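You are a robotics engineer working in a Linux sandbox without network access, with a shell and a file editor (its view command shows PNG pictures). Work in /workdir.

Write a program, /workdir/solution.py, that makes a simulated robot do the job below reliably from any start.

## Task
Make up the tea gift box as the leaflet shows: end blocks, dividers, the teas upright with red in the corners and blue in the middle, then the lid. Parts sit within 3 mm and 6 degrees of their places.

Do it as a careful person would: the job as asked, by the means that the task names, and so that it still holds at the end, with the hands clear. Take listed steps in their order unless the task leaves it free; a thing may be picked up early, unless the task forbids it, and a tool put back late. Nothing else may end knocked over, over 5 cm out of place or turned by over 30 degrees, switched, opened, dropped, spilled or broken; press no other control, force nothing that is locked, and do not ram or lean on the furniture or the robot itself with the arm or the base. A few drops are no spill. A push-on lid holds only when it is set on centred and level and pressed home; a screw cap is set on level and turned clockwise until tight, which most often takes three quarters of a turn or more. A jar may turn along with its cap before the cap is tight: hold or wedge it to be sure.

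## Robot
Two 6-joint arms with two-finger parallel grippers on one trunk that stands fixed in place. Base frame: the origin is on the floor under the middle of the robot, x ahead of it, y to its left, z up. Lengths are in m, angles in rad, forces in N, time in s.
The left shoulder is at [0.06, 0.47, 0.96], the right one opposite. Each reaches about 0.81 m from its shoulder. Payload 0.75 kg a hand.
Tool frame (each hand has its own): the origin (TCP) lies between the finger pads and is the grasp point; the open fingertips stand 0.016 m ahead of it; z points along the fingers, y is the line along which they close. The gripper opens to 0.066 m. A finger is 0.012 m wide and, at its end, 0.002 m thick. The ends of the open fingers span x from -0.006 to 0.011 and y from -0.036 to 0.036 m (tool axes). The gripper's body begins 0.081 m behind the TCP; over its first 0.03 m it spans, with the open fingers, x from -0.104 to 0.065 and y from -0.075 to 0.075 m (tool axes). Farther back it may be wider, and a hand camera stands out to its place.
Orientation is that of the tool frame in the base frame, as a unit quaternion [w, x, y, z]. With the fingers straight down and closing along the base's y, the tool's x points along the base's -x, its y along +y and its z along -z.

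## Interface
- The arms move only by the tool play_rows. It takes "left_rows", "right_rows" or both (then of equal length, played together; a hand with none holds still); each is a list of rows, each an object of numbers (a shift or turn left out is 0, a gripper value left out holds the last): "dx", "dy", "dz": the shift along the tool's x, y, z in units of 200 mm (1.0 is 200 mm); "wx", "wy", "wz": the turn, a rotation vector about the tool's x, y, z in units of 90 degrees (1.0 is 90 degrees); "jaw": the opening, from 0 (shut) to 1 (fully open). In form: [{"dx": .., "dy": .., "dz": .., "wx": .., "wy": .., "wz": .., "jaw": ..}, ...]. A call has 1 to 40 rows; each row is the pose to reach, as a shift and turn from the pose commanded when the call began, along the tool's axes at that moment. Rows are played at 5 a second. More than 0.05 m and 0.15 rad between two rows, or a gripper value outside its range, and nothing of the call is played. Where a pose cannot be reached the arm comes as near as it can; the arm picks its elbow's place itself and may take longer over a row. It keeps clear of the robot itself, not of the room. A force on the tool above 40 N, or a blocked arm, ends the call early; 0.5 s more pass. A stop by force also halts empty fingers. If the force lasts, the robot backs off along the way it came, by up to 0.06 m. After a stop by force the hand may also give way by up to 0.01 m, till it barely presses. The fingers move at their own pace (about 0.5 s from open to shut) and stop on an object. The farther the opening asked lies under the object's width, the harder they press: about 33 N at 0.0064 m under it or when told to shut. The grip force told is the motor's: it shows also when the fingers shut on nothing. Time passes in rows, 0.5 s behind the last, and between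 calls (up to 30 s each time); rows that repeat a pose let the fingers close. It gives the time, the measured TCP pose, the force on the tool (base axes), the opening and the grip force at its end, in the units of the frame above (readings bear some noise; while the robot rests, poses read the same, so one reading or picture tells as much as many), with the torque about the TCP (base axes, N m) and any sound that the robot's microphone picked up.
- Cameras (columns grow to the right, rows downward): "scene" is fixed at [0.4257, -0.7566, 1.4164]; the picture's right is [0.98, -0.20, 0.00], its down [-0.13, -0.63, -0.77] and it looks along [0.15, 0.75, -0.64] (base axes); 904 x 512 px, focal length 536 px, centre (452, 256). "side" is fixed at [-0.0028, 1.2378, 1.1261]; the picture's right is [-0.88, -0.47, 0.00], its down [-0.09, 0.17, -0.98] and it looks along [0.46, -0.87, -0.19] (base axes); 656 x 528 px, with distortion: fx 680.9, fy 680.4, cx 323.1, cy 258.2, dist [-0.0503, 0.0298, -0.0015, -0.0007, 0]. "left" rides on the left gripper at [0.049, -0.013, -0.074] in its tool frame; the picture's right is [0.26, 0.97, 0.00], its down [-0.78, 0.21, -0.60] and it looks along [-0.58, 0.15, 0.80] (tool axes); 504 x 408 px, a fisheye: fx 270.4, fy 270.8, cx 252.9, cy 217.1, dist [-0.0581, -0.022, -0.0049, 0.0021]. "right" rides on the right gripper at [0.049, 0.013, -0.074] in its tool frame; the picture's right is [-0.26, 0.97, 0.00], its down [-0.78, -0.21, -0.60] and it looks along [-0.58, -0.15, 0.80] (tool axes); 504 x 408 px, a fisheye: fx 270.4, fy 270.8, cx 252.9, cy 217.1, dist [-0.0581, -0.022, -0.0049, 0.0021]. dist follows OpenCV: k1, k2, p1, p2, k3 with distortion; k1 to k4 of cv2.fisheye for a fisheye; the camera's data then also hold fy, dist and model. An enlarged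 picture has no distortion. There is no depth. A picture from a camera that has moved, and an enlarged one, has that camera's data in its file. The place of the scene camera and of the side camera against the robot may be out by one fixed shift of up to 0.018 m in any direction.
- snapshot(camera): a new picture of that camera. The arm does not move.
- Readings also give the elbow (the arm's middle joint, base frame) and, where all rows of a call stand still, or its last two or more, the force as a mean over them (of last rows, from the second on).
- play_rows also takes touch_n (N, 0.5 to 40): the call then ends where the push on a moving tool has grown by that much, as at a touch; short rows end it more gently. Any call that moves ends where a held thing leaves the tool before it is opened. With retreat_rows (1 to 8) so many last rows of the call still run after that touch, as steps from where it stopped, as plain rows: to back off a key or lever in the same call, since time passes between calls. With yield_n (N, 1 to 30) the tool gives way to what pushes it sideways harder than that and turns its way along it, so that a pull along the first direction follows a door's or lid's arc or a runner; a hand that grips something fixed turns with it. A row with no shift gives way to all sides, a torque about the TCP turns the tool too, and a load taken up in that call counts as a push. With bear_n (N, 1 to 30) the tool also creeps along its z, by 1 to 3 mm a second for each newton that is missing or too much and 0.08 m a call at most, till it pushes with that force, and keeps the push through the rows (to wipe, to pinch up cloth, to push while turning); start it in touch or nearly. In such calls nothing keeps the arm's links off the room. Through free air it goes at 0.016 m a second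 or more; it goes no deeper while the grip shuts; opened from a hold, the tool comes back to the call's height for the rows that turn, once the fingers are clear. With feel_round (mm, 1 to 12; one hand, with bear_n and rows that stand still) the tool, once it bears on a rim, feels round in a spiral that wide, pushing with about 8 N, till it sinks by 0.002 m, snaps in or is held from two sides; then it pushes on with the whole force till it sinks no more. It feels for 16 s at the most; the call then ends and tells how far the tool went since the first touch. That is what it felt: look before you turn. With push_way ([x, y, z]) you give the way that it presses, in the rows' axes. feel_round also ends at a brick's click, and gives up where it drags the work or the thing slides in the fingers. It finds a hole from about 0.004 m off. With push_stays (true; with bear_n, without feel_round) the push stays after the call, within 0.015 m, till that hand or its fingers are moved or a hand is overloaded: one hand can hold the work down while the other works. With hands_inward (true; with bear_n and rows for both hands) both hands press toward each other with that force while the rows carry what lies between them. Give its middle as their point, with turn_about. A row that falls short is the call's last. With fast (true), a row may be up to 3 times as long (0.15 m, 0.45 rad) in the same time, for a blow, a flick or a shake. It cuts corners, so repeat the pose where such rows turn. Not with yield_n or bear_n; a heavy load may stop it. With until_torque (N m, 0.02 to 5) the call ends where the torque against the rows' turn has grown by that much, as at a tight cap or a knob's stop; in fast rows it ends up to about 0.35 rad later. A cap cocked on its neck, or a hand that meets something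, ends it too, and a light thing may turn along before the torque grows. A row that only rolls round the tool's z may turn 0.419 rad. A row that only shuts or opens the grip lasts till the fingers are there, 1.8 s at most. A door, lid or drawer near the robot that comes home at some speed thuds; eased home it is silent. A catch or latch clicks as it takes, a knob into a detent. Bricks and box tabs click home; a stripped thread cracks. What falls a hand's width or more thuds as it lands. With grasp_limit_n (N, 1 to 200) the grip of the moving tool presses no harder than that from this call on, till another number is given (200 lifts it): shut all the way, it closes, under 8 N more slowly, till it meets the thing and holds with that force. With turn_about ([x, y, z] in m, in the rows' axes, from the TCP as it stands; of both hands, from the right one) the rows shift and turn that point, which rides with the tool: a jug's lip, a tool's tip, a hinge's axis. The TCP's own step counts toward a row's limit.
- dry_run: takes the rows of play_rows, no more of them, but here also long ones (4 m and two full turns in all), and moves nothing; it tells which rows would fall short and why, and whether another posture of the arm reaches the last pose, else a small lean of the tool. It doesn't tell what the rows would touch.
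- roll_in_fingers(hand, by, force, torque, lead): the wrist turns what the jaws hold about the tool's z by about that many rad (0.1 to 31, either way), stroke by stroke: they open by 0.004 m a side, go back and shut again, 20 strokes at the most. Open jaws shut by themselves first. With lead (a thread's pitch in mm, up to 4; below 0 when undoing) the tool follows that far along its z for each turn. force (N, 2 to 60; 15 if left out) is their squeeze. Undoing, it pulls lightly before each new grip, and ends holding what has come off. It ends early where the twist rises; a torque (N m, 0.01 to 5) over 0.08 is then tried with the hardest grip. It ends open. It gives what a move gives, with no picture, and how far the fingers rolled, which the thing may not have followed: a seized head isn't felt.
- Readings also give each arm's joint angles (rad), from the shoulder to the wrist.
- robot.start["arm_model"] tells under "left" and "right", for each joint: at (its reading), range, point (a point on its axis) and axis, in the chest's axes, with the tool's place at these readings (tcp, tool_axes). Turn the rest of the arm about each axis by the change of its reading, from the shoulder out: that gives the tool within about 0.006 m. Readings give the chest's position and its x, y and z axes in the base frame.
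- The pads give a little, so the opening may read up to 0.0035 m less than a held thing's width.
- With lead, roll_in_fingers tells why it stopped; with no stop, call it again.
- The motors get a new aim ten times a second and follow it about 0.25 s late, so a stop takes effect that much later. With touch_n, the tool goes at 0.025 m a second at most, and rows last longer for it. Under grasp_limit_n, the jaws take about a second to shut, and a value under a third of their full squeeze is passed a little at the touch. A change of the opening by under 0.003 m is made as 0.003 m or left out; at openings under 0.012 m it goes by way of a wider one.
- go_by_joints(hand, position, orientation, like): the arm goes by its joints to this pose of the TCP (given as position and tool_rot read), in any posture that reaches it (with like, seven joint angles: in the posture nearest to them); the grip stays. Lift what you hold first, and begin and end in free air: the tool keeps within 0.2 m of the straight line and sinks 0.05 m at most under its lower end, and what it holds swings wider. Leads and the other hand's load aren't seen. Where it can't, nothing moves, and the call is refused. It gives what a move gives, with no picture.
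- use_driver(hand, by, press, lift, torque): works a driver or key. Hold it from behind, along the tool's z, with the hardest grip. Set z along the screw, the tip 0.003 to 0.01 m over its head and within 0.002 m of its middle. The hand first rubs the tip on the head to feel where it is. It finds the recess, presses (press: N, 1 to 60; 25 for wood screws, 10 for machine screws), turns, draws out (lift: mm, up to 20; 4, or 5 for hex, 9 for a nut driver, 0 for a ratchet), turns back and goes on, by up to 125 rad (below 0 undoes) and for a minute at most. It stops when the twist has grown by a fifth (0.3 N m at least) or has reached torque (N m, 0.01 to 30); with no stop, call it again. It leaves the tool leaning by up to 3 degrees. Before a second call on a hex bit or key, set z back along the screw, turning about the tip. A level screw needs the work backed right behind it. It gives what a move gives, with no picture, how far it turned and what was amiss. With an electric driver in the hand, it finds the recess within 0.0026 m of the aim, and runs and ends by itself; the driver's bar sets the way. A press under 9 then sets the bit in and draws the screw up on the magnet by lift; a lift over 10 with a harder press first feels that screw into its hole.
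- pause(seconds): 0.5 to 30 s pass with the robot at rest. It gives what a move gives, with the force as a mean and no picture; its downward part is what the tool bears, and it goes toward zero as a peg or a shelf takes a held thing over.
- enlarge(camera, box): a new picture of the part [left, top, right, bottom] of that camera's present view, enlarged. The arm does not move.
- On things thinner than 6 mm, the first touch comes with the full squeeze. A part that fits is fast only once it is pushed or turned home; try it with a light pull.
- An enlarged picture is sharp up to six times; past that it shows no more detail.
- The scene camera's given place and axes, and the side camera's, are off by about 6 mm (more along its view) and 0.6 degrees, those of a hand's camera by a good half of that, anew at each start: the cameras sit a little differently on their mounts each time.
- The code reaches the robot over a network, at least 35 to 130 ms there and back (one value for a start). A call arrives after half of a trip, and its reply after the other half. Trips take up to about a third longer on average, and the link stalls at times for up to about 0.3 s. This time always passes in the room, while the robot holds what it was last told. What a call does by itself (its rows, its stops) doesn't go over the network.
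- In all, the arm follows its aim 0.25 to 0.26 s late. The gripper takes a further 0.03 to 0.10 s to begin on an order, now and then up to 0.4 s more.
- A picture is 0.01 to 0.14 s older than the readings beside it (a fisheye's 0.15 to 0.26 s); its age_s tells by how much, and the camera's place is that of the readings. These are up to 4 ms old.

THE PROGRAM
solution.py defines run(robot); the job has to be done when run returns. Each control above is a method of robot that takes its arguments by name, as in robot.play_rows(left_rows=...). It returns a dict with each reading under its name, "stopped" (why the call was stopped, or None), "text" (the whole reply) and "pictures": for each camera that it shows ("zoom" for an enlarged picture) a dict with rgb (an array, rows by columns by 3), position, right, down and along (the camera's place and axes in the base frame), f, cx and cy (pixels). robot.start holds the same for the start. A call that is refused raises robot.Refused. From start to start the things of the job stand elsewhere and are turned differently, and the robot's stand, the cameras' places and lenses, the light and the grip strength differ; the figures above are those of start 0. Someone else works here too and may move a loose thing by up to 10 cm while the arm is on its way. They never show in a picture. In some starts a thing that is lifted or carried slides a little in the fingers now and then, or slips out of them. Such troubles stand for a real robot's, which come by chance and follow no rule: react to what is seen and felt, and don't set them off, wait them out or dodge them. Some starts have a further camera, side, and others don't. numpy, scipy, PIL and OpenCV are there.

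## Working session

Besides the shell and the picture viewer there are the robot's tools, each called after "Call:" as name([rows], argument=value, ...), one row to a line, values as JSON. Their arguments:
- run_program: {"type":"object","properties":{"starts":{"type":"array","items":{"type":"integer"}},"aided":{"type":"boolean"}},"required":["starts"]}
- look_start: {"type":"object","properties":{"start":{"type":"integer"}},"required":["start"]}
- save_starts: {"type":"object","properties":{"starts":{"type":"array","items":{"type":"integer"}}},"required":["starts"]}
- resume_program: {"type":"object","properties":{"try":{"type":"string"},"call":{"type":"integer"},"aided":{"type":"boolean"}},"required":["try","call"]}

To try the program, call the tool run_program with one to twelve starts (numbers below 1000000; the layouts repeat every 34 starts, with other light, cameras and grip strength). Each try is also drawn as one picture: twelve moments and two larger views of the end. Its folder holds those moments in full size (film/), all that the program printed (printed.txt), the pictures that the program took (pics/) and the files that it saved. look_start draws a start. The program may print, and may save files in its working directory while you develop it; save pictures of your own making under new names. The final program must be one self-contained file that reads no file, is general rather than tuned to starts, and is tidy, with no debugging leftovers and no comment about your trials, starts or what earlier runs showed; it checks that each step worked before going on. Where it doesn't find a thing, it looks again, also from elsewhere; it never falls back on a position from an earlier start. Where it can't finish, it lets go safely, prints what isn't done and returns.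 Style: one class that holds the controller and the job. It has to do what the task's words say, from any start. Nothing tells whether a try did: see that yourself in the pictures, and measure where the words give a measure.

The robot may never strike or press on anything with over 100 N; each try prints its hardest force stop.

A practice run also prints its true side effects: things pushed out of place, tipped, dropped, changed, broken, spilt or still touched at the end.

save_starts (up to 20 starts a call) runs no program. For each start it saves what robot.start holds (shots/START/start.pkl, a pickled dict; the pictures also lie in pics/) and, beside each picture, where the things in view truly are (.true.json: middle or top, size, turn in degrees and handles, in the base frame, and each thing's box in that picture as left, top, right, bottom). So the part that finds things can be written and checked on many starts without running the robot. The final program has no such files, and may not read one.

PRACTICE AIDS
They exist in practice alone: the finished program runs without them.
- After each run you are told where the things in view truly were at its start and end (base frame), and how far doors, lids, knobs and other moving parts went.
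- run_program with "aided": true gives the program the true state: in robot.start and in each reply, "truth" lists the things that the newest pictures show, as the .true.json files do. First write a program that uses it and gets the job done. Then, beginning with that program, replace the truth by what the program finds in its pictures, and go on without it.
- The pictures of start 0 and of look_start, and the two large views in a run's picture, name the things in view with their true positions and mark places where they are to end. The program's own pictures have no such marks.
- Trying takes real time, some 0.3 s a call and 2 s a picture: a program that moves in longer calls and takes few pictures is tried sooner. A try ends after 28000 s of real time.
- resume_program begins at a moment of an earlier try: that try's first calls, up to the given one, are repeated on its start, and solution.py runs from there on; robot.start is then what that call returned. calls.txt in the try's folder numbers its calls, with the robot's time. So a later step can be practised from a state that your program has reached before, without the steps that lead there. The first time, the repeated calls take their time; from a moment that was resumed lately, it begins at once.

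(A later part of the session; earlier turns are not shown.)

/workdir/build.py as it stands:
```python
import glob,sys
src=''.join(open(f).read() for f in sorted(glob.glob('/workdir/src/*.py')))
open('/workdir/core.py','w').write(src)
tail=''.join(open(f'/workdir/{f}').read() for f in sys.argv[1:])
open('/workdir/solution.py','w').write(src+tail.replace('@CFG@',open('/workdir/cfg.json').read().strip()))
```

```bash
cd /workdir && cat src/60_handle*
```

```text
    # ------------------------------------------------------------ handling the parts

    def set_jaws(self, arm, opening, **options):
        if not self.send(arm, [arm.command], opening, **options):
            self.anchor(arm)

    def hover(self, arm, tool, opening=None, extra=0.0):
        """Clears the other arm away and travels to a pose straight over this one."""
        self.make_room(arm)
        points = self.outer_points(arm) if opening is None else hand_points(opening)
        self.travel(arm, lifted(tool, self.clear_height() + extra - apply(tool, points)[:, 2].min()), opening)

    def need(self, arm, thing, *others):
        """Looks at a thing that has to be in view; the box may also show by what stands in it."""
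        for _ in range(2):
            seen = self.look(arm, thing, *others)
            if thing in seen or len({id(other) for other in seen if other.parent is thing}) > 2:
                return
        thing.lost |= thing.parent is None and self.setbacks > 0
        raise Setback(f'the {thing.kind} is not seen where it should be')

    @staticmethod
    def grips(arm, width):
        """Whether the shut fingers have something of this width between them."""
        return max(width - 5 * MM, 0.7 * MM) < arm.opening < 1.1 * width + 3 * MM

    def close_on(self, arm, thing, grasp, opening, width, force):
        """Brings the fingers round a thing by sight and shuts them."""
        def sighted(*others):
            expected, form = self.where(thing), thing.form
            self.need(arm, thing, *others)
            distance, angle = gap(expected, self.where(thing))
            if distance > 25 * MM or angle > 15 * DEG or thing.form is not form:
                raise Setback(f'the {thing.kind} has moved')
            return self.where(thing) @ grasp

        self.hover(arm, self.where(thing) @ grasp, opening)
        self.glide(arm, lifted(sighted(*[thing.parent] * bool(thing.parent)), 21 * MM), learn=0.7)
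        goal, tips = sighted(), PINCH[None, :3, 3]
        axes = rot_z(math.atan2(goal[1, 1], goal[0, 1]))
        self.home_in(arm, lifted(goal, 20 * MM), tips, axes, np.array([3, 4, 6]) * MM)
        self.home_in(arm, goal, tips, axes, np.array([1.3, 2.5, 2.0]) * MM)
        self.set_jaws(arm, 0.0, grasp_limit_n=force)
        if not self.grips(arm, width):
            self.set_jaws(arm, opening)
            raise Setback(f'the fingers did not shut on the {thing.kind}')

    def pick(self, move):
        """Takes a part up. In a leaning grasp it may stay upright or turn square to the fingers."""
        arm, thing, grip = move.arm, move.thing, grip_of(move.thing)
        move.width = np.ptp(corners_of(thing.form) @ move.held[:3, 1]) if thing.form.upright else grip.width
        self.close_on(arm, thing, move.grasp, grip.opening, move.width, grip.force)
        off = untwist(inv(PINCH) @ inv(self.where(arm.hand)) @ self.where(thing) @ move.grasp @ PINCH)
        kept = (1, 0, 1, 0, 1, len(thing.form.drums))
        sigmas = (1.5, 0.25, 0.25, 0.6, 0.5, 0.35) if grip.width < 5 * MM else (1.2, 1.2, 1.1, 1.2, 1.2, 0.7)
        square, upright = (PINCH @ twist(off * kept) @ inv(tool @ PINCH) for tool in (move.held, move.grasp))
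        doubt = untwist(inv(square) @ upright) / 2
        self.put(thing, arm.hand, square @ twist(doubt), sigmas)
        self.cov[thing.at, thing.at] += np.outer(doubt, doubt)
        self.move, move.tries = move, 0
        self.rise(arm)
        self.need(arm, thing)

    def lay_on_bench(self, thing, T, doubt):
        if thing.form.upright and T[2, 0] > 0.7:
            thing.form, T = thing.form.upright, T @ thing.form.tipped
            thing.sides_known = thing.form is not SHAPES['block']
        self.put(thing, None, flat(T[0, 3], T[1, 3], yaw_of(T)), (doubt, doubt, 0, 0, 0, doubt))

    def set_down(self, arm, thing, target):
        self.hover(arm, target @ inv(thing.pose))
        self.look(arm, thing, extra=3)
        self.glide(arm, lifted(target, 12 * MM) @ inv(thing.pose), learn=0.7)
        self.look(arm, thing)
        self.glide(arm, lifted(target, -0.5 * MM) @ inv(thing.pose), step=6 * MM, learn=0)
        self.set_jaws(arm, grip_of(thing).opening)
        self.lay_on_bench(thing, self.where(thing), 4)
        self.move = None
        self.lift(arm, 25 * MM)
        self.need(arm, thing)

    def handy_spot(self, arm, thing, grasp):
        """The free spot at which the arm holds a part best in this grasp."""
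        spots = self.free_spots(thing)
        costs = self.hold_costs((spots @ grasp)[None])[self.arms.index(arm), 0]
        return spots[np.argmin(costs + self.crowding(spots @ grasp, grip_of(thing).opening, [thing]))]

    def true_up(self, arm, thing):
        """Presses a divider that has pivoted in the fingers onto the bench, which turns it back."""
        grasp = pose(self.move.held[:3, :3], (inv(thing.pose) @ PINCH)[:3, 3]) @ inv(PINCH)
        tool = self.handy_spot(arm, thing, grasp) @ grasp
        self.hover(arm, tool)
        self.glide(arm, lifted(tool, -1 * MM), step=4 * MM, learn=0)
        self.put(thing, arm.hand, inv(grasp), (2, 0.25, 1.5, 0.6, 1.5, 0.35))
        self.rise(arm)
        self.need(arm, thing)

    def drag(self, site):
        """Pinches a wall of the box and draws it over the bench."""
        costs = self.drag_costs(self.sweeps([site]))[0]
        side, pinch = np.unravel_index(costs.argmin(), costs.shape)
        arm, box = self.arms[side], self.box
        if costs.min() >= UNREACHABLE:
            raise Setback('the box is out of reach')
        self.close_on(arm, box, WALL_PINCHES[pinch], WALL_OPENING, 3 * MM, 14)
        start, held = box.pose, inv(box.pose) @ self.where(arm.hand)
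        distance, angle = gap(start, site)
        count = int(max(distance / (14 * MM), angle / 0.08)) + 4
        eased = (1 - np.cos(np.linspace(0, math.pi, count + 1)[1:])) / 2
        try:
            tools = np.array([between(start, site, t) @ held for t in eased])
            self.play(arm, self.joints_for(arm, lifted(tools, 1 * MM)), learn=0)
        finally:
            self.lay_on_bench(box, self.where(arm.hand) @ inv(held), 6)
            self.set_jaws(arm, WALL_OPENING)
        self.rise(arm)
        self.need(arm, box)

    def seat_of(self, kind, target):
        """Where the parts that are in the box leave room for the next one, in the box's frame."""
        if kind in DIVIDERS:
            a, b = (apply(thing.pose, (0, 0, 18 * MM))[:2] for thing in self.guides(kind))
            return flat(*(a + b) / 2, wrap(math.atan2(a[1] - b[1], a[0] - b[0]), math.pi / 2)) @ target
        if kind in TEAS:
            middle = np.abs(target[:2, 3]) < PITCH / 2
            return shift(*np.where(middle, self.drift, self.drift / 2 + 0.7 * MM * np.sign(target[:2, 3]))) @ target
        return target

    def guides(self, kind):
        return {'long': self.filled[:2], 'cross': self.filled[2:4]}.get(kind, [])

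    def over(self, thing, seat, height):
        """The tool pose at which a held part is over a seat in the box, with its foot at this height."""
        return self.where(self.box) @ lifted(seat, height - seat[2, 3]) @ inv(thing.pose)

    def in_box(self, thing):
        return inv(self.where(self.box)) @ self.where(thing)

    def watch(self, arm, thing):
        """Looks at a held part, and at the box and the parts that guide it."""
        self.need(arm, thing, self.box, *self.guides(thing.kind))

    def has_reached(self, thing, seat, height, margin):
        """Whether no corner of a held part's foot is more than a margin over where it was to go."""
        feet = corners_of(thing.form)[::2]
        wanted = apply(lifted(seat, height - seat[2, 3]), feet)
        return (apply(self.in_box(thing), feet) - wanted)[:, 2].max() < margin

    def pass_gate(self, arm, thing, gate, mouth):
        """Lines a held part up by sight just over a gap and feels its way in; False if it is held up."""
        self.glide(arm, self.over(thing, mouth(gate), gate.level + (8 if gate.sway else 12) * MM))
        self.watch(arm, thing)
        goal = self.over(thing, mouth(gate), gate.level + 3.5 * MM)
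        self.home_in(arm, goal, apply(thing.pose, corners_of(thing.form)[::2]), (goal @ thing.pose)[:3, :3], gate.play)
        t = np.linspace(0, 1, 41)[1:] if gate.sway else np.ones(1)
        heights = gate.level + np.interp(t, (0, 1), (2.5 * MM, -PROBE_DEPTH))
        path = self.joints_for(arm, np.array([self.over(thing, mouth(gate), height) for height in heights]))
        path[:, 5] += gate.sway * np.sin(8 * math.pi * t)
        self.play(arm, path, learn=0)
        for other in (thing, *self.guides(thing.kind)):
            self.loosen(other, 0.5)
        self.loosen(self.box, 0.25)
        self.watch(arm, thing)
        return self.has_reached(thing, mouth(gate), gate.level - PROBE_DEPTH, 3.0 * MM)

    def pass_gates(self, arm, thing, target):
        """Takes a held part through its gates, trying round about; gives the seat that it found, or None.

        A divider's end that is held up pivots in the fingers, so the other end leads next.
        """
        def mouth(gate):
            return shift(*nudge) @ self.seat_of(thing.kind, target) @ gate.offsets[end]

        gates, outward = GATES[thing.kind], np.where(target[:2, 3] < -MM, -1, 1)
        level, misses = 0, [0] * len(gates)
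        while level < len(gates):
            if sum(misses) == len(PROBES):
                return None
            gate = gates[level]
            nudge = PROBES[misses[level]] * gate.search * outward * (0.7, 1.0, 1.4)[self.move.tries % 3]
            if level == 0:
                nudge[0] -= 0.04 * target[0, 3] * (thing.kind in TEAS)
                end = int(inv(thing.pose)[0, 2] - self.move.held[0, 2] > 0.11)
            if self.pass_gate(arm, thing, gate, mouth):
                level += 1
                continue
            misses[level] += 1
            if level and not self.has_reached(thing, mouth(gates[0]), gates[0].level - PROBE_DEPTH, 2.5 * MM):
                level = 0
        return shift(*nudge / 2) @ self.seat_of(thing.kind, target)

    def sink(self, arm, thing, seat, height):
        """Lowers a part that has found its way in, once more where it is nearly there; False if it is held up."""
        start = self.in_box(thing)[2, 3]
        for level in np.linspace(start, height, int(abs(start - height) / (19 * MM)) + 2)[1:]:
            for nearly in (9 * MM, 0):
                self.glide(arm, self.over(thing, seat, level), step=4 * MM, learn=0)
                for other in (thing, *self.guides(thing.kind)):
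                    self.loosen(other, 0.2)
                self.watch(arm, thing)
                if self.has_reached(thing, seat, max(level, seat[2, 3]), 5 * MM):
                    break
                if not self.has_reached(thing, seat, max(level, seat[2, 3]), nearly):
                    return False
        return True

    def trim(self, arm, thing, target, height):
        """Shifts a part that is in its place to the very middle of its play; a divider takes the others along."""
        for content in np.array([0.8, 0.8, 0.9, 1.0, 1.2, 1.5, 1.9]) * MM:
            off = np.linalg.norm((self.in_box(thing) - target)[:2, 3])
            if off < content:
                return
            self.play(arm, self.joints_for(arm, self.over(thing, target, height))[None], learn=0.6)
            if off > 3.5 * MM:
                self.loosen(thing, 0.5)
                self.watch(arm, thing)

    def shove_box(self, target, x, y):
        """Takes the box to have been pushed along by a held part, along the axes of that part's place."""
        self.lay_on_bench(self.box, self.box.pose @ target @ shift(x, y) @ inv(target), 2.5)

    def fit_block(self, arm, thing, target):
        """Turns a block that is between the box's sides square to them, and pushes it up to the end wall."""
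        self.glide(arm, self.over(thing, self.in_box(thing), 27 * MM), learn=0)
        self.glide(arm, self.over(thing, target @ BLOCK_ENTRY, 25 * MM), learn=0)
        self.watch(arm, thing)
        self.glide(arm, self.over(thing, target @ shift(7 * MM), FLOOR + 6 * MM), step=8 * MM, learn=0.3)
        self.watch(arm, thing)
        self.glide(arm, self.over(thing, target @ shift(-6 * MM), FLOOR + 5 * MM), step=3 * MM, learn=0)
        self.shove_box(target, min((inv(target) @ self.in_box(thing))[0, 3], 0), 0)
        self.watch(arm, thing)
        return self.has_reached(thing, target, FLOOR, 10 * MM)

    def fit_lid(self, arm, lid, target):
        """Hooks one corner of the lid over the box's, draws the box along by it and lets the rest down."""
        def held(out, height, tip):
            seat = target @ pose(rot(np.array([-1.2, 1, 0]) * tip * DEG), np.array([out, out, 0]) * MM)
            return self.over(lid, seat, height * MM)

        self.glide(arm, held(0, 79, 2.5))
        self.watch(arm, lid)
        stages = np.array([(0, 70, 2.5), (0.5, 55, 2.5), (2.5, 42.5, 2.5), (-4, 42, 2.5), (-6, 33, 0)])
        goal, feet = held(*stages[0]), apply(lid.pose, corners_of(lid.form)[::2])
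        self.home_in(arm, goal, feet, (goal @ lid.pose)[:3, :3], np.array([1.0, 1.0, 2]) * MM)
        way = [held(*stage) for a, b in zip(stages, stages[1:]) for stage in np.linspace(a, b, 9)[1:]]
        self.play(arm, self.joints_for(arm, np.array(way)), learn=0)
        self.loosen(lid, 0.3)
        self.shove_box(target, -5 * MM, -5 * MM)
        self.watch(arm, lid)
        return self.has_reached(lid, target, 33 * MM, 8 * MM) and self.sink(arm, lid, target, target[2, 3] - 4 * MM)

    def work_in(self, arm, thing, target):
        """Takes a held part through its gates and down to its place; False if it is held up on the way."""
        kind, rest, slant = thing.kind, target[2, 3], np.eye(4)
        if kind == 'block':
            slant = min(BLOCK_SLANTS, key=lambda slant: self.strain(arm, self.over(thing, target @ slant, 0.06)))
        self.hover(arm, self.over(thing, target @ slant, 0.0))
        if kind == 'lid':
            return self.fit_lid(arm, thing, target)
        self.need(arm, self.box, thing)
        seat = self.pass_gates(arm, thing, target @ slant)
        if seat is None:
            return False
        if kind == 'block':
            return self.fit_block(arm, thing, target)
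        if kind in TEAS:
            seat = target
            rest += min(self.drop_height(self.over(thing, seat, rest)[None], thing)[0], 20 * MM)
        if not self.sink(arm, thing, seat, rest + 1 * MM):
            return False
        if kind != 'long':
            self.trim(arm, thing, target, rest + 1 * MM)
        return True

    def insert(self, arm, thing, index, target):
        """Puts a held part in its place in the box and lets it go."""
        if not self.work_in(arm, thing, target):
            raise Setback(f'the {thing.kind} does not go in')
        self.set_jaws(arm, GRIPS[thing.kind].width + (7 if thing.kind in TEAS else 13) * MM)
        self.move = None
        self.count_in(thing, index, target)
        self.lift(arm, 25 * MM)
        self.confirm(arm, index)

    def count_in(self, thing, index, near):
        """Takes a part to lie in a place, turned about as at another pose in the box."""
        self.filled[index], thing.form, thing.lost = thing, SHAPES[thing.kind], False
        self.put(thing, self.box, turned_like(PLACES[index][1], near, thing.form.repeats), SEATED)

    def misfit(self, index):
        """How far aside a part is from its place, how high over it, and by what angle it is turned."""
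        thing = self.filled[index]
        place = turned_like(PLACES[index][1], thing.pose, thing.form.repeats)
        angle = lean_of(thing.pose) if len(thing.form.drums) else gap(place, thing.pose)[1]
        return np.linalg.norm((thing.pose - place)[:2, 3]), (thing.pose - place)[2, 3], angle

    def confirm(self, arm, index):
        """Looks whether a part lies in its place; one that does not counts as spare again."""
        thing = self.filled[index]
        for tries in range(3):
            seen = thing in self.view_box(arm, 0.5 * tries)
            aside, high, angle = self.misfit(index)
            if seen and (tries == 2 or aside < 4.5 * MM and high < 5 * MM):
                break
            self.loosen(self.box, 1.5)
            for other, part in enumerate(self.filled):
                if part:
                    self.count_in(part, other, part.pose)
            if tries:
                self.put(thing, self.box, lifted(thing.pose, 5 * MM), (4, 4, 9, 4, 4, 4))
        crooked = thing.kind in TEAS and aside > 2.8 * MM and self.setbacks < 2
        if not seen or high > 5 * MM or angle > 6 * DEG or crooked and self.pick_costs(thing).min() < UNREACHABLE:
            self.filled[index], thing.lost = None, not seen
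            raise Setback(f'the {thing.kind} does not lie in its place')

    def snug(self, index):
        """Pinches a block and the wall behind it together."""
        block, grip = self.filled[index], GRIPS['block']
        grasps = PLACES[index][1] @ shift(-2 * MM, 0, -20 * MM) @ grip.tools[grip.plain]
        tools = self.box.pose @ grasps
        costs = self.hold_costs(tools[None])[:, 0] + self.crowding(tools, 38 * MM, [block]) + grip.cost[grip.plain]
        costs[[arm not in self.free_arms() for arm in self.arms]] = UNREACHABLE
        side, best = np.unravel_index(costs.argmin(), costs.shape)
        if costs[side, best] < UNREACHABLE:
            arm = self.arms[side]
            self.close_on(arm, self.box, grasps[best], 38 * MM, 18.5 * MM, 10)
            self.set_jaws(arm, 34 * MM)
            self.put(block, self.box, PLACES[index][1], (0.7, 1.2, 0.4, 0.4, 0.4, 0.5))
            self.loosen(self.box, 1.0)
            self.view_box(arm)

    def view_box(self, arm, turn=0.0):
        """Looks into the box from above."""
        tools = np.array([self.aim_at(arm, self.box.pose[:2, 3], 0.13, roll) for roll in (0, 0.8, -0.8, 1.6, -1.6)])
        turns = np.abs(self.joints_for(arm, tools)[:, 5] - arm.q[5] - turn)
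        self.travel(arm, tools[np.argmin(self.strain(arm, tools) + turns)], JAW_SPAN)
        return self.look(arm, self.box, *[thing for thing in self.filled if thing], extra=0)

    def rehearse(self, arm, tool):
        """Looks at the box from where the hand will be with the lid, which shows the arm's error just there."""
        parts = [thing for thing in self.filled if thing]
        self.hover(arm, self.where(self.box) @ tool, GRIPS['lid'].opening, 70 * MM)
        self.need(arm, self.box, *parts)
        self.glide(arm, lifted(self.where(self.box) @ tool, 30 * MM))
        self.loosen(self.box, 0.5)
        self.look(arm, self.box, *parts)

    def carry_out(self, move):
        if move.cost >= UNREACHABLE:
            raise Setback(f'no way is found to move the {move.thing.kind}')
        self.turn_frame(move.thing, move.turn)
        if move.thing.kind == 'lid' and move.place is not None:
            self.rehearse(move.arm, move.target @ move.grasp)
        self.pick(move)
        self.deliver()

    def deliver(self):
        """Takes the held part where it is to go. One that keeps failing is set aside, to be taken anew."""
        move, arm, thing = self.move, self.move.arm, self.move.thing
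        move.tries += 1
        if thing.kind in DIVIDERS and gap(inv(thing.pose), move.held)[1] > 11 * DEG:
            self.true_up(arm, thing)
        if move.tries > 2 and thing.kind not in DIVIDERS:
            self.set_down(arm, thing, self.handy_spot(arm, thing, inv(thing.pose)))
        elif move.place is None:
            self.set_down(arm, thing, move.target)
        else:
            self.insert(arm, thing, move.place, move.target)
```

```bash
cd /workdir && cat src/70_job* src/80_run*; echo ------; cat tail.py; echo -----; cat tail_dev.py; cat ov.sh lg.sh
```

```text
    # ------------------------------------------------------------ the job

    def open_places(self):
        """The places of the present phase that are still to be filled."""
        empty = [index for index, thing in enumerate(self.filled) if thing is None]
        phase = next(phase for phase in PHASES if PLACES[empty[0]][0] in phase)
        return [index for index in empty if PLACES[index][0] in phase]

    def move_box(self, places):
        """Drags the box to where the arms reach these places well, clearing its way first."""
        for effort in (0.5, 1.5, 3):
            site = self.choose_site(places, effort * EXTRA_MOVE)
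            if site is None:
                return
            sweep = self.sweeps([site])
            for thing, blocked in zip(*self.in_the_way(sweep)):
                if blocked[0]:
                    self.carry_out(self.staging(thing, sweep=sweep[0]))
            self.drag(site)

    def nearest_arm(self, thing):
        return min(self.free_arms(), key=lambda arm: -arm.side * self.where(thing)[1, 3])

    def seek_in_box(self, thing):
        """Looks whether a part that is not found on the bench has dropped into a place of its kind."""
        places = [index for index in self.open_places() if PLACES[index][0] == thing.kind]
        if self.box.lost or self.bench is None or not places:
            raise Setback(f'a {thing.kind} is not found')
        was, arm = self.in_box(thing), self.nearest_arm(self.box)
        index = min(places, key=lambda index: gap(was, PLACES[index][1])[0])
        self.count_in(thing, index, was)
        self.make_room(arm)
        self.confirm(arm, index)

    def take_stock(self):
        """Finds whatever is not known, and learns which way round the blocks and the rack stand."""
        for thing in self.things:
            if thing.lost and self.bench is not None:
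                self.survey(self.nearest_arm(thing), [self.where(thing)[:2, 3]])
        for turn in range(3):
            for arm in self.arms:
                if arm.gains is None or any(thing.lost for thing in self.things):
                    aside = self.rng.uniform(-0.06, 0.06, 2) * (turn + self.setbacks > 0)
                    self.survey(arm, SURVEYS[arm.name] + aside)
        for thing in self.things:
            if thing.lost:
                self.seek_in_box(thing)
            if thing.parent is None and not thing.sides_known:
                self.inspect(thing)
        if self.bench is None:
            corners = np.vstack([apply(thing.pose, corners_of(thing.form)) for thing in self.on_bench()])
            self.bench = np.array([corners.min(0), corners.max(0)])[:, :2]
            self.split_rack()
            for radius in (0.35, 0.25):
                self.follow(self.eye, self.overview(self.box.pose[:3, 3], radius), [self.box], 8, self.things)

    def step(self):
        """Fills one more place, or brings a part nearer to it."""
        self.take_stock()
        places = self.open_places()
        for index, block in enumerate(self.filled[:2]):
            if block and places[0] in (2, 3):
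                if apply(inv(PLACES[index][1]) @ block.pose, [(0, -0.068, 0), (0, 0.068, 0)])[:, 0].max() > 1.5 * MM:
                    self.snug(index)
        if self.move:
            return self.deliver()
        for thing in self.on_bench():
            if thing.form.upright:
                move = self.staging(thing)
                return self.carry_out(move if move.cost < UNREACHABLE else self.clearing(thing))
        if not any(thing.kind in TEAS for thing in self.filled if thing):
            if all(self.filled[:6]):
                middles = np.array([thing.pose[:2, 3] for thing in self.filled[2:6]])
                self.drift = np.clip([middles[2:, 0].mean(), middles[:2, 1].mean()], -MM, MM)
            self.move_box(places)
        self.carry_out(self.next_move(places))

    def recover(self):
        """After a setback, a part that has left the fingers counts as lost."""
        if self.move:
            arm, thing = self.move.arm, self.move.thing
            self.settle()
            self.settle()
            if not self.grips(arm, self.move.width):
                self.lay_on_bench(thing, self.where(thing), 30)
                thing.lost, self.move = True, None
                self.set_jaws(arm, JAW_SPAN)

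    def do_job(self):
        for arm in self.arms:
            self.anchor(arm)
        done = 0
        for _ in range(120):
            if all(self.filled) or self.setbacks > 8:
                break
            try:
                self.step()
            except self.troubles as trouble:
                print('Setback:', trouble)
                self.setbacks += 1
                self.recover()
            if sum(map(bool, self.filled)) > done:
                done, self.setbacks = sum(map(bool, self.filled)), 0
        self.wind_up()

    def wind_up(self):
        """Sets down what is still held, takes the hands away and tells how the job stands."""
        for _ in range(3):
            try:
                if self.move:
                    arm, thing = self.move.arm, self.move.thing
                    self.set_down(arm, thing, self.handy_spot(arm, thing, inv(thing.pose)))
                for arm in self.arms:
                    self.park(arm)
                break
            except self.troubles:
                self.recover()
        missing = [kind for (kind, _), thing in zip(PLACES, self.filled) if thing is None]
        print('Not done, still to be put in: ' + ', '.join(missing) if missing else 'The gift box is made up.')


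def run(robot):
    TeaBoxJob(robot).do_job()
------


# ================================================================ DEV
import pickle, time, os, traceback, copy
cv2.setNumThreads(1)
np.set_printoptions(precision=2, suppress=True, linewidth=200)
U6 = np.array([MM] * 3 + [DEG] * 3)


class Spy:
    def __init__(s, robot):
        s.robot, s.start, s.Refused, s.log, s.n, s.tag = robot, robot.start, robot.Refused, [], 0, ''

    def __getattr__(s, name):
        def call(**k):
            s.n += 1
            r = getattr(s.robot, name)(**k)
            s.last = r
            e = {a: b for a, b in r.items() if a != 'pictures'}
            e.update(name=name, n=s.n, tag=s.tag, args={a: b for a, b in k.items() if not a.endswith('_rows')})
            s.log.append(e)
            if r.get('stopped'):
                print(f'#{s.n} t=0 STOPPED', r['stopped'], file=open('log.txt', 'a'))
            return r
        return call


def state_of(job):
    return {k: v for k, v in vars(job).items() if k not in ('robot', 'reply', 'troubles')} | {
        'reply': {a: b for a, b in job.reply.items() if a != 'pictures'}}


def dump(job, name, **more):
    os.makedirs('st', exist_ok=True)
    if 'picture' in more:
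        more['picture'] = dict(more['picture'], rgb=None, jpg=cv2.imencode('.jpg', more['picture']['rgb'], [cv2.IMWRITE_JPEG_QUALITY, 97, cv2.IMWRITE_JPEG_SAMPLING_FACTOR, cv2.IMWRITE_JPEG_SAMPLING_FACTOR_444])[1])
    pickle.dump(dict(state=state_of(job), n=job.robot.n, **more), open(f'st/{name}.pkl', 'wb'))
-----


CFG = @CFG@


class Dev(TeaBoxJob):
    def say(s, *a):
        print(f"#{s.robot.n} t={s.reply['time']:.0f}", *a, file=open('log.txt', 'a'))

    def photograph(s, arm):
        p = super().photograph(arm)
        s.truth = s.robot.log[-1].get('truth')
        dump(s, f'look{s.robot.n:04d}', picture=p, arm=arm.name)
        return p

    def overview(s, point, radius):
        v = super().overview(point, radius)
        dump(s, f'look{s.robot.n:04d}', picture=s.robot.last['pictures']['zoom'], arm='scene')
        s.robot.notes = ['E:']
        return v

    def check(s, arm, view, thing):
        s.fits = []
        r = super().check(arm, view, thing)
        f = s.fits[-1] if s.fits else None
        if f or r is not None:
          s.robot.notes.append(f"{thing.kind[:3]}{ {True: '', False: '!NO', None: '?'}[r]}" + (f"({f.support:.2f},{f.cover:.1f},{f.share:.0f}){'*' * (len(s.fits) - 1)}" if f else ''))
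        s.fits = []
        return r

    def fit_thing(s, *a, **k):
        f = super().fit_thing(*a, **k)
        getattr(s, 'fits', []).append(f)
        return f

    def follow(s, arm, *a, **k):
        if s.robot.notes:
            s.say('   eye', ' '.join(s.robot.notes), s.held_text(arm))
        s.robot.notes = []
        r = super().follow(arm, *a, **k)
        s.say('   look', arm.name[0], ' '.join(s.robot.notes), s.held_text(arm))
        s.robot.notes = []
        return r

    def held_text(s, arm):
        for t in s.things:
            if t.parent is arm.hand:
                seat = getattr(s, 'seat', None)
                base = s.where(s.box) @ s.seat_of(t.kind, seat) if seat is not None else np.eye(4)
                return f'| in hand {untwist(inv(s.grasp @ PINCH) @ inv(t.pose) @ PINCH) / U6}' + (f' seat {untwist(inv(base) @ s.where(t)) / U6}' if seat is not None else '')
        return ''

    def play(s, arm, path, learn=0.35, opening=None):
        free = learn
        q0, lag = arm.q.copy(), arm.lag.copy()
        try:
            super().play(arm, path, learn, opening)
        finally:
            s.robot.moves.append(dict(n=s.robot.n, arm=arm.name, q0=q0, path=path, q=arm.q.copy(), cmd=arm_joints(arm.command), lag=lag, free=free))
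            off = arm_pose(arm.q)[0] @ PINCH
            off = (off[:3, 3] - (arm_pose(path[-1])[0] @ PINCH)[:3, 3]) / MM
            s.say('   move', arm.name[0], len(path), f'L{learn}', 'miss', off, 'F', s.reply[arm.name + '_ft_force'], s.reply.get('sound') or '')

    def set_jaws(s, arm, opening, **k):
        super().set_jaws(arm, opening, **k)
        s.say('   jaws', arm.name[0], f'{opening * 1e3:.0f} -> {arm.opening * 1e3:.1f}', s.reply[arm.name + '_grip_force'])

    def carry_out(s, m):
        if m.cost < 1e3:
            s.say('MOVE', m.thing.kind, m.arm.name, 'place', m.place if not m.thing.form.upright else 'UP' if m.target[2, 0] > .7 else 'TURN', f'cost {m.cost:.1f} tilt {math.acos(-m.grasp[2, 2]) / DEG:.0f}', s.where(m.thing)[:2, 3])
            s.grasp, s.seat = m.grasp, m.target if m.place is not None else None
        super().carry_out(m)

    def deliver(s):
        m = s.move
        if m.tries: s.say('NOTE again', m.tries)
        done = sum(map(bool, s.filled))
        if done in CFG.get('topple', []) and m.place is not None and done not in s.robot.toppled:
            s.robot.toppled.append(done)
            s.topple(m)
        super().deliver()
        s.say('DONE', m.thing.kind, untwist(inv(m.target) @ m.thing.pose) / U6 if m.place is not None else m.thing.pose[:2, 3])

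    def topple(s, m):
        arm, thing = m.arm, m.thing
        spots = s.free_spots(thing)
        tools = np.concatenate([spots @ pose(rot_y(a * DEG)) @ inv(thing.pose) for a in np.array((1, -1)) * (30 if thing.kind == 'block' else 62)])
        pts = s.outer_points(arm)
        tools[:, 2, 3] += 10 * MM - carry_points(tools, pts)[..., 2].min(1)
        cost = s.hold_costs(tools[None], 0.3)[s.arms.index(arm), 0] + 60 * (s.clearance(carry_points(tools, pts), [thing]) < 8 * MM)
        cost += 60 * (carry_points(tools, pts)[..., 0].min(1) < 0.24) + 60 * (np.linalg.norm(tools[:, :2, 3] - (0.06, 0.47 * arm.side), axis=1) > 0.6)
        tool = tools[np.argmin(cost + s.rng.uniform(0, 12, len(cost)))]
        s.say('NOTE topple', thing.kind, tool[:3, 3], cost.min())
        s.hover(arm, tool)
        s.glide(arm, tool)
        s.set_jaws(arm, JAW_SPAN)
        raise Setback('toppled on purpose')

    def recover(s):
        import sys
        s.say('SETBACK', sys.exc_info()[1])
        super().recover()

    def survey(s, arm, aims):
        s.say('SURVEY' if s.bench is None else 'NOTE survey', arm.name, len(aims), [t.kind for t in s.things if t.lost] if s.bench is not None else '')
        super().survey(arm, aims)

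    def view_box(s, arm, *a):
        r = super().view_box(arm, *a)
        s.say('VIEW', ' | '.join(f'{t.kind[:3]} {np.round(untwist(inv(turned_like(PLACES[i][1], t.pose, t.form.repeats)) @ t.pose) / U6, 1)}' for i, t in enumerate(s.filled) if t))
        if s.truth:
            tr = s.truth['things'] if isinstance(s.truth, dict) else s.truth
            box = [t for t in tr if t['name'] == 'tea gift box']
            if box:
                B = flat(*box[0]['centre'][:2], box[0]['yaw'] * DEG, .74)
                B = turned_like(B, s.box.pose, 2)
                out = []
                for t in tr:
                    p = apply(inv(B), t['centre']) / MM
                    if np.abs(p[:2]).max() < 90 and t is not box[0]:
                        out.append(f"{t['name'][:6]} {np.round(p, 1)} y{wrap(t['yaw'] - yaw_of(B) / DEG, 90):.0f} t{t['tilt']}")
                s.say('TRUE', ' | '.join(out))
        return r

    def true_up(s, *a):
        s.say('NOTE true up')
        super().true_up(*a)

    def pass_gate(s, arm, thing, gate, *a):
        n = s.robot.n
        r = super().pass_gate(arm, thing, gate, *a)
        s.say('GATE', thing.kind, f'{gate.level * 1e3:.0f}', 'ok' if r else 'BLOCKED', f'calls {s.robot.n - n}')
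        return r

    def sink(s, arm, thing, seat, height):
        r = super().sink(arm, thing, seat, height)
        s.say('SINK', thing.kind, f'{height * 1e3:.0f}', 'ok' if r else 'BLOCKED')
        return r

    def trim(s, arm, thing, target, height):
        n, a = s.robot.n, (s.in_box(thing) - target)[:2, 3] / MM
        super().trim(arm, thing, target, height)
        s.say('TRIM', thing.kind, s.robot.n - n, a, (s.in_box(thing) - target)[:3, 3] / MM)

    def fit_lid(s, *a):
        r = super().fit_lid(*a)
        s.say('GATE lid', 'ok' if r else 'BLOCKED')
        return r

    def snug(s, index):
        s.say('SNUG', index)
        super().snug(index)

    def drag(s, site):
        s.say('DRAG', s.box.pose[:2, 3], yaw_of(s.box.pose) / DEG, '->', site[:2, 3], yaw_of(site) / DEG)
        super().drag(site)
        s.say('DRAGGED', untwist(inv(site) @ s.box.pose) / U6)

    def side_evidence(s, arm, view, thing):
        e = super().side_evidence(arm, view, thing)
        s.say('SIDE', thing.kind, thing.pose[:2, 3], f'{yaw_of(thing.pose) / DEG:.0f} evidence {e:.1f}')
        return e

    def step(s):
        dump(s, f'step{s.robot.n:04d}')
        s.say('STEP', sum(t is not None for t in s.filled))
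        super().step()


def run(robot):
    spy = Spy(robot)
    spy.moves, spy.notes, spy.toppled = [], [], []
    if CFG.get('resume'):
        d = pickle.load(open('/workdir/runs/' + CFG['resume'], 'rb'))
        job = Dev.__new__(Dev)
        vars(job).update(d['state'])
        job.robot, spy.n = spy, d['n']
        job.robot.start, job.troubles = robot.start, (Setback, robot.Refused)
        for t in job.things:
            t.form = FULL_RACK if t.kind=='rack' and len(t.form.solids)>1 else SHAPES[t.kind] if not getattr(t.form,'upright',None) else ON_END if t.form.high[2]>0.1 else LYING[t.kind]
    else:
        job = Dev(spy)
        job.troubles = (Setback, robot.Refused)
    try:
        job.do_job()
    except Exception:
        traceback.print_exc(file=__import__('sys').stdout)
    finally:
        dump(job, 'end')
        pickle.dump(dict(log=spy.log, moves=spy.moves), open('log.pkl', 'wb'))
#!/bin/bash
# ov.sh RUNNO : one line per move, only what went wrong in full
for d in $(ls -d runs/$1_start* | sort -t t -k3 -n); do echo "== ${d#runs/} $(tail -1 $d/log.txt | cut -d' ' -f1,2) $(grep -c DONE $d/log.txt) done $(tail -1 $d/printed.txt | cut -c1-60)"
grep "MOVE\|GATE\|SETB\|SINK\|SNUG\|DRAG \|STOPPED\|NOTE" $d/log.txt | sed -E 's/ +/ /g; s/ t=[0-9]+//; s/ calls [0-9]+//; s/GATE [a-z]+/G/; s/SINK [a-z]+/S/; s/ cost.*tilt ([0-9]+).*/ t\1/; s/DRAG .*/DRAG/; s/MOVE ([a-z]{3})[a-z]* ([lr])[a-z]* place /M \1 \2/; s/BLOCKED/X/; s/STOPPED.*/STOP/; s/SETBACK (the )?/!/; s/ where it should be//; s/stopped in row.*left the tool.*/SLIP/' | awk '/ M |DRAG|SNUG/{if(s!="")fl(); s=$0; bad=0; next} {if($NF!="ok")bad=1; $1=""; s=s " |" $0} function fl(){ if(bad){printf "\n  %s\n", s} else {split(s,a," "); printf " %s", (a[2]=="M"? (a[4]~/None/?"stage-":"") a[3] : a[2])} } END{fl();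 print ""}' | grep -v '^$' | cut -c1-260
done
#!/bin/bash
# lg.sh RUN from to [m]: compact log between two call numbers
awk -v a=$2 -v b=$3 '{n=substr($1,2)+0} n>=a && n<=b' runs/$1/log.txt | ( [ "$4" = m ] && cat || grep -v " move " ) | sed -E 's/ t=[0-9]+ +/ /; s/\([0-9.]+,[0-9.]+,[0-9]+\)//g; s/ +/ /g; s/\[ /[/g; s/([0-9]\.[0-9])[0-9]/\1/g; s/in hand/H/; s/seat/S/' | cut -c1-${W:-200}
```

```bash
cd /workdir && echo '{"topple":[0,1]}' > cfg.json && python build.py tail.py tail_dev.py && python -c "import solution" && ls runs | tail -3 && df -h . | tail -1
```

```text
038_start131
038_start132
038_start133
/dev/vda        252G   31G   51G  38% /
```

Call:
run_program(starts=[131,133,5,20])

```text
start 131: the program ran to its end; ended at 1417 s after 1207 calls; force stops 1, the hardest at 40 N; side effects: none; picture: runs/039_start131/film.png
truly, at the start (base frame, m): tea gift box middle [0.39, 0.046, 0.76], turned -40.0 degrees; grooved end block middle [0.621, 0.049, 0.768], turned -180.0 degrees; grooved end block middle [0.638, -0.421, 0.768], turned -115.0 degrees; long divider middle [0.306, 0.265, 0.768], turned -76.0 degrees; cross divider middle [0.337, 0.273, 0.768], turned -76.0 degrees; long divider middle [0.368, 0.28, 0.768], turned -76.0 degrees; cross divider middle [0.399, 0.288, 0.768], turned -76.0 degrees; little tea carton middle [0.44, -0.276, 0.766], turned -172.0 degrees; tea tube middle [0.571, -0.515, 0.766], turned -100.0 degrees; little tea carton middle [0.433, -0.515, 0.766], turned 57.0 degrees; tea tube middle [0.426, -0.405, 0.766], turned 153.0 degrees; little tea carton middle [0.619, -0.16, 0.766], turned 156.0 degrees; tea tube middle [0.641, -0.288, 0.766], turned 167.0 degrees; little tea carton middle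 [0.476, -0.204, 0.766], turned 26.0 degrees; tea tube middle [0.314, -0.145, 0.766], turned -100.0 degrees; little tea carton middle [0.736, -0.304, 0.766], turned -109.0 degrees
truly, at the end (base frame, m): tea gift box middle [0.401, -0.039, 0.76], turned -120.0 degrees; grooved end block middle [0.44, 0.028, 0.772], turned 60.0 degrees; grooved end block middle [0.362, -0.106, 0.772], turned -120.0 degrees; long divider middle [0.421, -0.052, 0.762], turned -120.0 degrees; cross divider middle [0.413, -0.018, 0.762], turned 146.0 degrees; long divider middle [0.382, -0.026, 0.762], turned -120.0 degrees; cross divider middle [0.389, -0.059, 0.762], turned 147.0 degrees; little tea carton middle [0.467, -0.275, 0.766], turned -178.0 degrees; tea tube middle [0.364, -0.012, 0.77], turned -32.0 degrees; little tea carton middle [0.433, -0.515, 0.766], turned 57.0 degrees; tea tube middle [0.598, -0.372, 0.766], turned -70.0 degrees; little tea carton middle [0.619, -0.16, 0.766], turned 156.0 degrees; tea tube middle [0.641, -0.288, 0.766], turned 167.0 degrees; little tea carton middle [0.476, -0.204, 0.766], turned 26.0 degrees; tea tube middle [0.377, -0.08, 0.77], turned -108.0 degrees; little tea carton middle [0.736, -0.304, 0.766], turned -109.0 degrees
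Setback: toppled on purpose
Setback: toppled on purpose
Setback: the yellow does not lie in its place
Setback: the yellow does not go in
Setback: the yellow is not seen where it should be
Setback: the yellow is not seen where it should be
Setback: the yellow is not seen where it should be
Setback: the yellow is not seen where it should be
Setback: the yellow is not seen where it should be
Setback: stopped (right hand): the force on the tool passed its limit at 40 N (the readings are from after the stop); the commanded pose is now the measured one
Setback: the yellow is not seen where it should be
Not done, still to be put in: yellow, yellow, yellow, blue, red, red, red, red, lid

start 133: the program ran to its end; ended at 1359 s after 1208 calls; force stops 0; side effects: none; picture: runs/039_start133/film.png
truly, at the start (base frame, m): tea gift box middle [0.561, 0.018, 0.76], turned -89.0 degrees; grooved end block middle [0.7, 0.144, 0.768], turned -175.0 degrees; grooved end block middle [0.569, -0.224, 0.768], turned -96.0 degrees; long divider middle [0.348, 0.291, 0.768], turned -79.0 degrees; cross divider middle [0.379, 0.297, 0.768], turned -79.0 degrees; long divider middle [0.411, 0.303, 0.768], turned -79.0 degrees; cross divider middle [0.442, 0.309, 0.768], turned -79.0 degrees; little tea carton middle [0.375, -0.44, 0.766], turned 77.0 degrees; tea tube middle [0.627, -0.164, 0.766], turned 47.0 degrees; little tea carton middle [0.529, -0.301, 0.766], turned 89.0 degrees; tea tube middle [0.581, -0.477, 0.766], turned -32.0 degrees; little tea carton middle [0.365, -0.162, 0.766], turned 105.0 degrees; tea tube middle [0.527, -0.12, 0.766], turned -130.0 degrees; little tea carton middle [0.362, 0.036, 0.766], turned -144.0 degrees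; tea tube middle [0.774, -0.352, 0.766], turned 162.0 degrees; little tea carton middle [0.662, -0.479, 0.766], turned -171.0 degrees
truly, at the end (base frame, m): tea gift box middle [0.395, 0.017, 0.76], turned -90.0 degrees; grooved end block middle [0.396, 0.092, 0.772], turned 90.0 degrees; grooved end block middle [0.395, -0.061, 0.772], turned -90.0 degrees; long divider middle [0.372, 0.016, 0.762], turned -91.0 degrees; cross divider middle [0.395, -0.008, 0.762], turned 0.0 degrees; long divider middle [0.419, 0.015, 0.762], turned -90.0 degrees; cross divider middle [0.396, 0.039, 0.762], turned 0.0 degrees; little tea carton middle [0.442, -0.031, 0.77], turned 180.0 degrees; tea tube middle [0.443, 0.016, 0.77], turned 78.0 degrees; little tea carton middle [0.348, -0.031, 0.77], turned -180.0 degrees; tea tube middle [0.349, 0.017, 0.77], turned 20.0 degrees; little tea carton middle [0.395, 0.017, 0.77], turned 179.0 degrees; tea tube middle [0.395, -0.031, 0.77], turned -70.0 degrees; little tea carton middle [0.347, 0.063, 0.77], turned 180.0 degrees; tea tube middle [0.396, 0.063, 0.77], turned 125.0 degrees; little tea carton middle [0.442, 0.063, 0.77], turned -90.0 degrees
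Setback: toppled on purpose
Setback: toppled on purpose
The gift box is made up.

start 5: the program ran to its end; ended at 1299 s after 1175 calls; force stops 0; side effects: none; picture: runs/039_start5/film.png
truly, at the start (base frame, m): tea gift box middle [0.585, 0.132, 0.76], turned 84.0 degrees; grooved end block middle [0.388, 0.093, 0.768], turned -3.0 degrees; grooved end block middle [0.65, -0.119, 0.768], turned -10.0 degrees; long divider middle [0.341, 0.303, 0.768], turned -92.0 degrees; cross divider middle [0.373, 0.302, 0.768], turned -92.0 degrees; long divider middle [0.405, 0.301, 0.768], turned -92.0 degrees; cross divider middle [0.437, 0.3, 0.768], turned -92.0 degrees; little tea carton middle [0.56, -0.155, 0.766], turned 26.0 degrees; tea tube middle [0.373, -0.132, 0.766], turned -11.0 degrees; little tea carton middle [0.42, -0.325, 0.766], turned 109.0 degrees; tea tube middle [0.426, -0.044, 0.766], turned -81.0 degrees; little tea carton middle [0.694, -0.346, 0.766], turned -37.0 degrees; tea tube middle [0.652, -0.266, 0.766], turned -95.0 degrees; little tea carton middle [0.417, -0.221, 0.766], turned -67.0 degrees; tea tube middle [0.524, -0.257, 0.766], turned 90.0 degrees; little tea carton middle [0.346, -0.044, 0.766], turned -7.0 degrees
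truly, at the end (base frame, m): tea gift box middle [0.417, -0.001, 0.76], turned 90.0 degrees; grooved end block middle [0.418, 0.074, 0.772], turned 91.0 degrees; grooved end block middle [0.417, -0.079, 0.772], turned -90.0 degrees; long divider middle [0.441, -0.003, 0.762], turned 90.0 degrees; cross divider middle [0.418, -0.026, 0.762], turned 0.0 degrees; long divider middle [0.394, -0.003, 0.762], turned 90.0 degrees; cross divider middle [0.418, 0.021, 0.762], turned 0.0 degrees; little tea carton middle [0.465, 0.044, 0.77], turned 90.0 degrees; tea tube middle [0.464, -0.003, 0.77], turned -12.0 degrees; little tea carton middle [0.463, -0.05, 0.77], turned 180.0 degrees; tea tube middle [0.416, -0.05, 0.77], turned -72.0 degrees; little tea carton middle [0.418, -0.004, 0.77], turned 0.0 degrees; tea tube middle [0.418, 0.045, 0.77], turned -51.0 degrees; little tea carton middle [0.37, -0.049, 0.77], turned 0.0 degrees; tea tube middle [0.37, -0.002, 0.77], turned 112.0 degrees; little tea carton middle [0.371, 0.042, 0.77], turned 1.0 degrees
Setback: toppled on purpose
Setback: toppled on purpose
The gift box is made up.

start 20: the program ran to its end; ended at 1150 s after 1084 calls; force stops 0; side effects: none; picture: runs/039_start20/film.png
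truly, at the start (base frame, m): tea gift box middle [0.378, -0.144, 0.76], turned -87.0 degrees; grooved end block middle [0.515, -0.288, 0.768], turned 78.0 degrees; grooved end block middle [0.556, -0.667, 0.768], turned -44.0 degrees; long divider middle [0.301, 0.058, 0.768], turned -83.0 degrees; cross divider middle [0.332, 0.062, 0.768], turned -83.0 degrees; long divider middle [0.364, 0.066, 0.768], turned -83.0 degrees; cross divider middle [0.396, 0.07, 0.768], turned -83.0 degrees; little tea carton middle [0.532, -0.382, 0.766], turned -114.0 degrees; tea tube middle [0.349, -0.528, 0.766], turned 85.0 degrees; little tea carton middle [0.54, -0.202, 0.766], turned -19.0 degrees; tea tube middle [0.439, -0.605, 0.766], turned -16.0 degrees; little tea carton middle [0.602, -0.543, 0.766], turned -122.0 degrees; tea tube middle [0.61, -0.2, 0.766], turned -89.0 degrees; little tea carton middle [0.409, -0.417, 0.766], turned -57.0 degrees; tea tube middle [0.482, -0.529, 0.766], turned 2.0 degrees; little tea carton middle [0.325, -0.401, 0.766], turned 126.0 degrees
truly, at the end (base frame, m): tea gift box middle [0.382, -0.145, 0.76], turned -85.0 degrees; grooved end block middle [0.376, -0.068, 0.772], turned 95.0 degrees; grooved end block middle [0.389, -0.222, 0.772], turned -85.0 degrees; long divider middle [0.359, -0.147, 0.762], turned -85.0 degrees; cross divider middle [0.381, -0.121, 0.762], turned -175.0 degrees; long divider middle [0.406, -0.143, 0.762], turned -85.0 degrees; cross divider middle [0.385, -0.168, 0.762], turned -174.0 degrees; little tea carton middle [0.332, -0.103, 0.77], turned 6.0 degrees; tea tube middle [0.387, -0.191, 0.77], turned 164.0 degrees; little tea carton middle [0.433, -0.186, 0.77], turned 6.0 degrees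; tea tube middle [0.377, -0.098, 0.77], turned 85.0 degrees; little tea carton middle [0.381, -0.144, 0.77], turned 4.0 degrees; tea tube middle [0.429, -0.141, 0.77], turned -69.0 degrees; little tea carton middle [0.425, -0.095, 0.77], turned 3.0 degrees; tea tube middle [0.334, -0.149, 0.77], turned 52.0 degrees; little tea carton middle [0.341, -0.197, 0.77], turned -175.0 degrees
Setback: toppled on purpose
Setback: toppled on purpose
Setback: stopped in row 4 (right hand): the held thing left the tool; the commanded pose is now the measured one
Setback: stopped in row 4 (right hand): the held thing left the tool; the commanded pose is now the measured one
Setback: the block has moved
The gift box is made up.
```

```bash
cd /workdir && ./ov.sh 039
```

```text
== 039_start5 #1175 t=1299 23 done The gift box is made up.
  #44 M blo l1 t21 | NOTE topple block [0.42 0.46 0.07] 0.0882957780946987 | !toppled on purpose | NOTE survey left 1 ['block']
 blo blo blo DRAG DRAG stage-yel DRAG stage-blo
  #264 M blo r0 t42 | NOTE topple block [ 0.39 -0.26 0.06] 60.36084030026839 | !toppled on purpose | NOTE survey right 1 ['block']
 blo blo DRAG blo DRAG
  #422 M lon l2 t7 | G 67 X | G 67 ok | G 54 ok | S 5 ok
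  #482 M lon l3 t7 | G 67 X | G 67 ok | G 54 ok | S 5 ok
 cro cro stage-red DRAG yel yel yel yel blu red red red
  #1072 M red r12 t35 | G 60 ok | G 40 X | G 40 ok | S 21 ok
 lid
== 039_start20 #1084 t=1150 21 done The gift box is made up.
  #44 M blo r0 t7 | NOTE topple block [ 0.59 -0.4 0.06] 0.03774697919320057 | !toppled on purpose | NOTE survey right 1 ['block']
 blo blo blo
  #162 M blo r1 t7 | NOTE topple block [ 0.5 -0.63 0.06] 0.05091475559423737 | !toppled on purpose | NOTE survey right 1 ['block']
 blo
  #215 M blo rUP t34 | STOP | !SLIP | NOTE survey right 1 ['block']
  #236 M blo rUP t34 | STOP | !SLIP | NOTE survey right 1 ['block']
  #256 M blo rUP t34 | !block has moved
 blo blo blo
  #362 M lon r3 t7 | G 67 X | G 67 ok | G 54 ok | S 5 ok
 lon cro cro yel yel yel yel blu red red
  #929 M red r13 t7 | G 60 ok | G 40 X | G 40 X | G 40 ok | S 13 ok
 red lid
== 039_start131 #1207 t=1417 19 done Not done, still to be put in: yellow, yellow, yellow, blue, 
  #45 M blo r1 t21 | NOTE topple block [ 0.49 -0.1 0.07] 0.08463265395013889 | !toppled on purpose | NOTE survey right 1 ['block']
 blo blo blo blo DRAG blo stage-blo
  #253 M blo l0 t14 | NOTE topple block [0.45 0.19 0.07] 0.010312773598083 | !toppled on purpose | NOTE survey left 1 ['block']
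 blo blo blo DRAG blo DRAG lon lon
  #545 M cro l5 t0 | G 40 ok | G 22 X | G 22 ok | S 5 ok
 cro DRAG yel
  #716 M yel r9 t14 | G 60 ok | G 40 ok | S 5 ok | !yellow does not lie in its place
  #766 M yel r9 t14 | G 60 X | G 60 X | G 60 X | G 60 X | G 60 X | G 60 X | !yellow does not go in | NOTE again 1 | G 60 ok | G 40 X | !yellow is not seen | NOTE again 2
  #908 M yel r9 t14 | G 60 ok | G 40 X | !yellow is not seen | NOTE again 1 | !yellow is not seen | NOTE again 2
  #986 M yel r9 t7 | G 60 ok | G 40 ok | !yellow is not seen | NOTE again 1 | !yellow is not seen | NOTE again 2 | NOTE survey right 1 ['red']
  #1076 M yel rUP t41 | STOP | !stopped (right hand): the force on the tool passed its limit at 40 N (the readings are from after the stop); the commanded pose is now the measured one
 yel
  #1119 M yel r9 t7 | G 60 ok | G 40 X | G 40 X | !yellow is not seen
== 039_start133 #1208 t=1359 25 done The gift box is made up.
 DRAG
  #61 M blo r0 t28 | NOTE topple block [ 0.59 -0.35 0.06] 0.10165835992983488 | !toppled on purpose | NOTE survey right 1 ['block']
 blo blo blo blo stage-blo
  #228 M blo l1 t21 | NOTE topple block [0.59 0.22 0.06] 0.2573736700978537 | !toppled on purpose | NOTE survey left 1 ['block']
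 blo blo blo blo DRAG
  #392 M lon l2 t7 | G 67 ok | G 54 X | G 54 ok | S 5 ok
  #456 M lon l3 t14 | G 67 ok | G 54 X | G 54 ok | S 5 ok
 cro cro stage-red DRAG yel yel yel stage-yel yel blu red red
  #1022 M red r14 t7 | G 60 ok | G 40 X | G 40 X | G 40 ok | S 17 ok
  #1092 M red r12 t35 | G 60 ok | G 40 X | G 40 X | G 40 ok | S 21 ok
 lid
```

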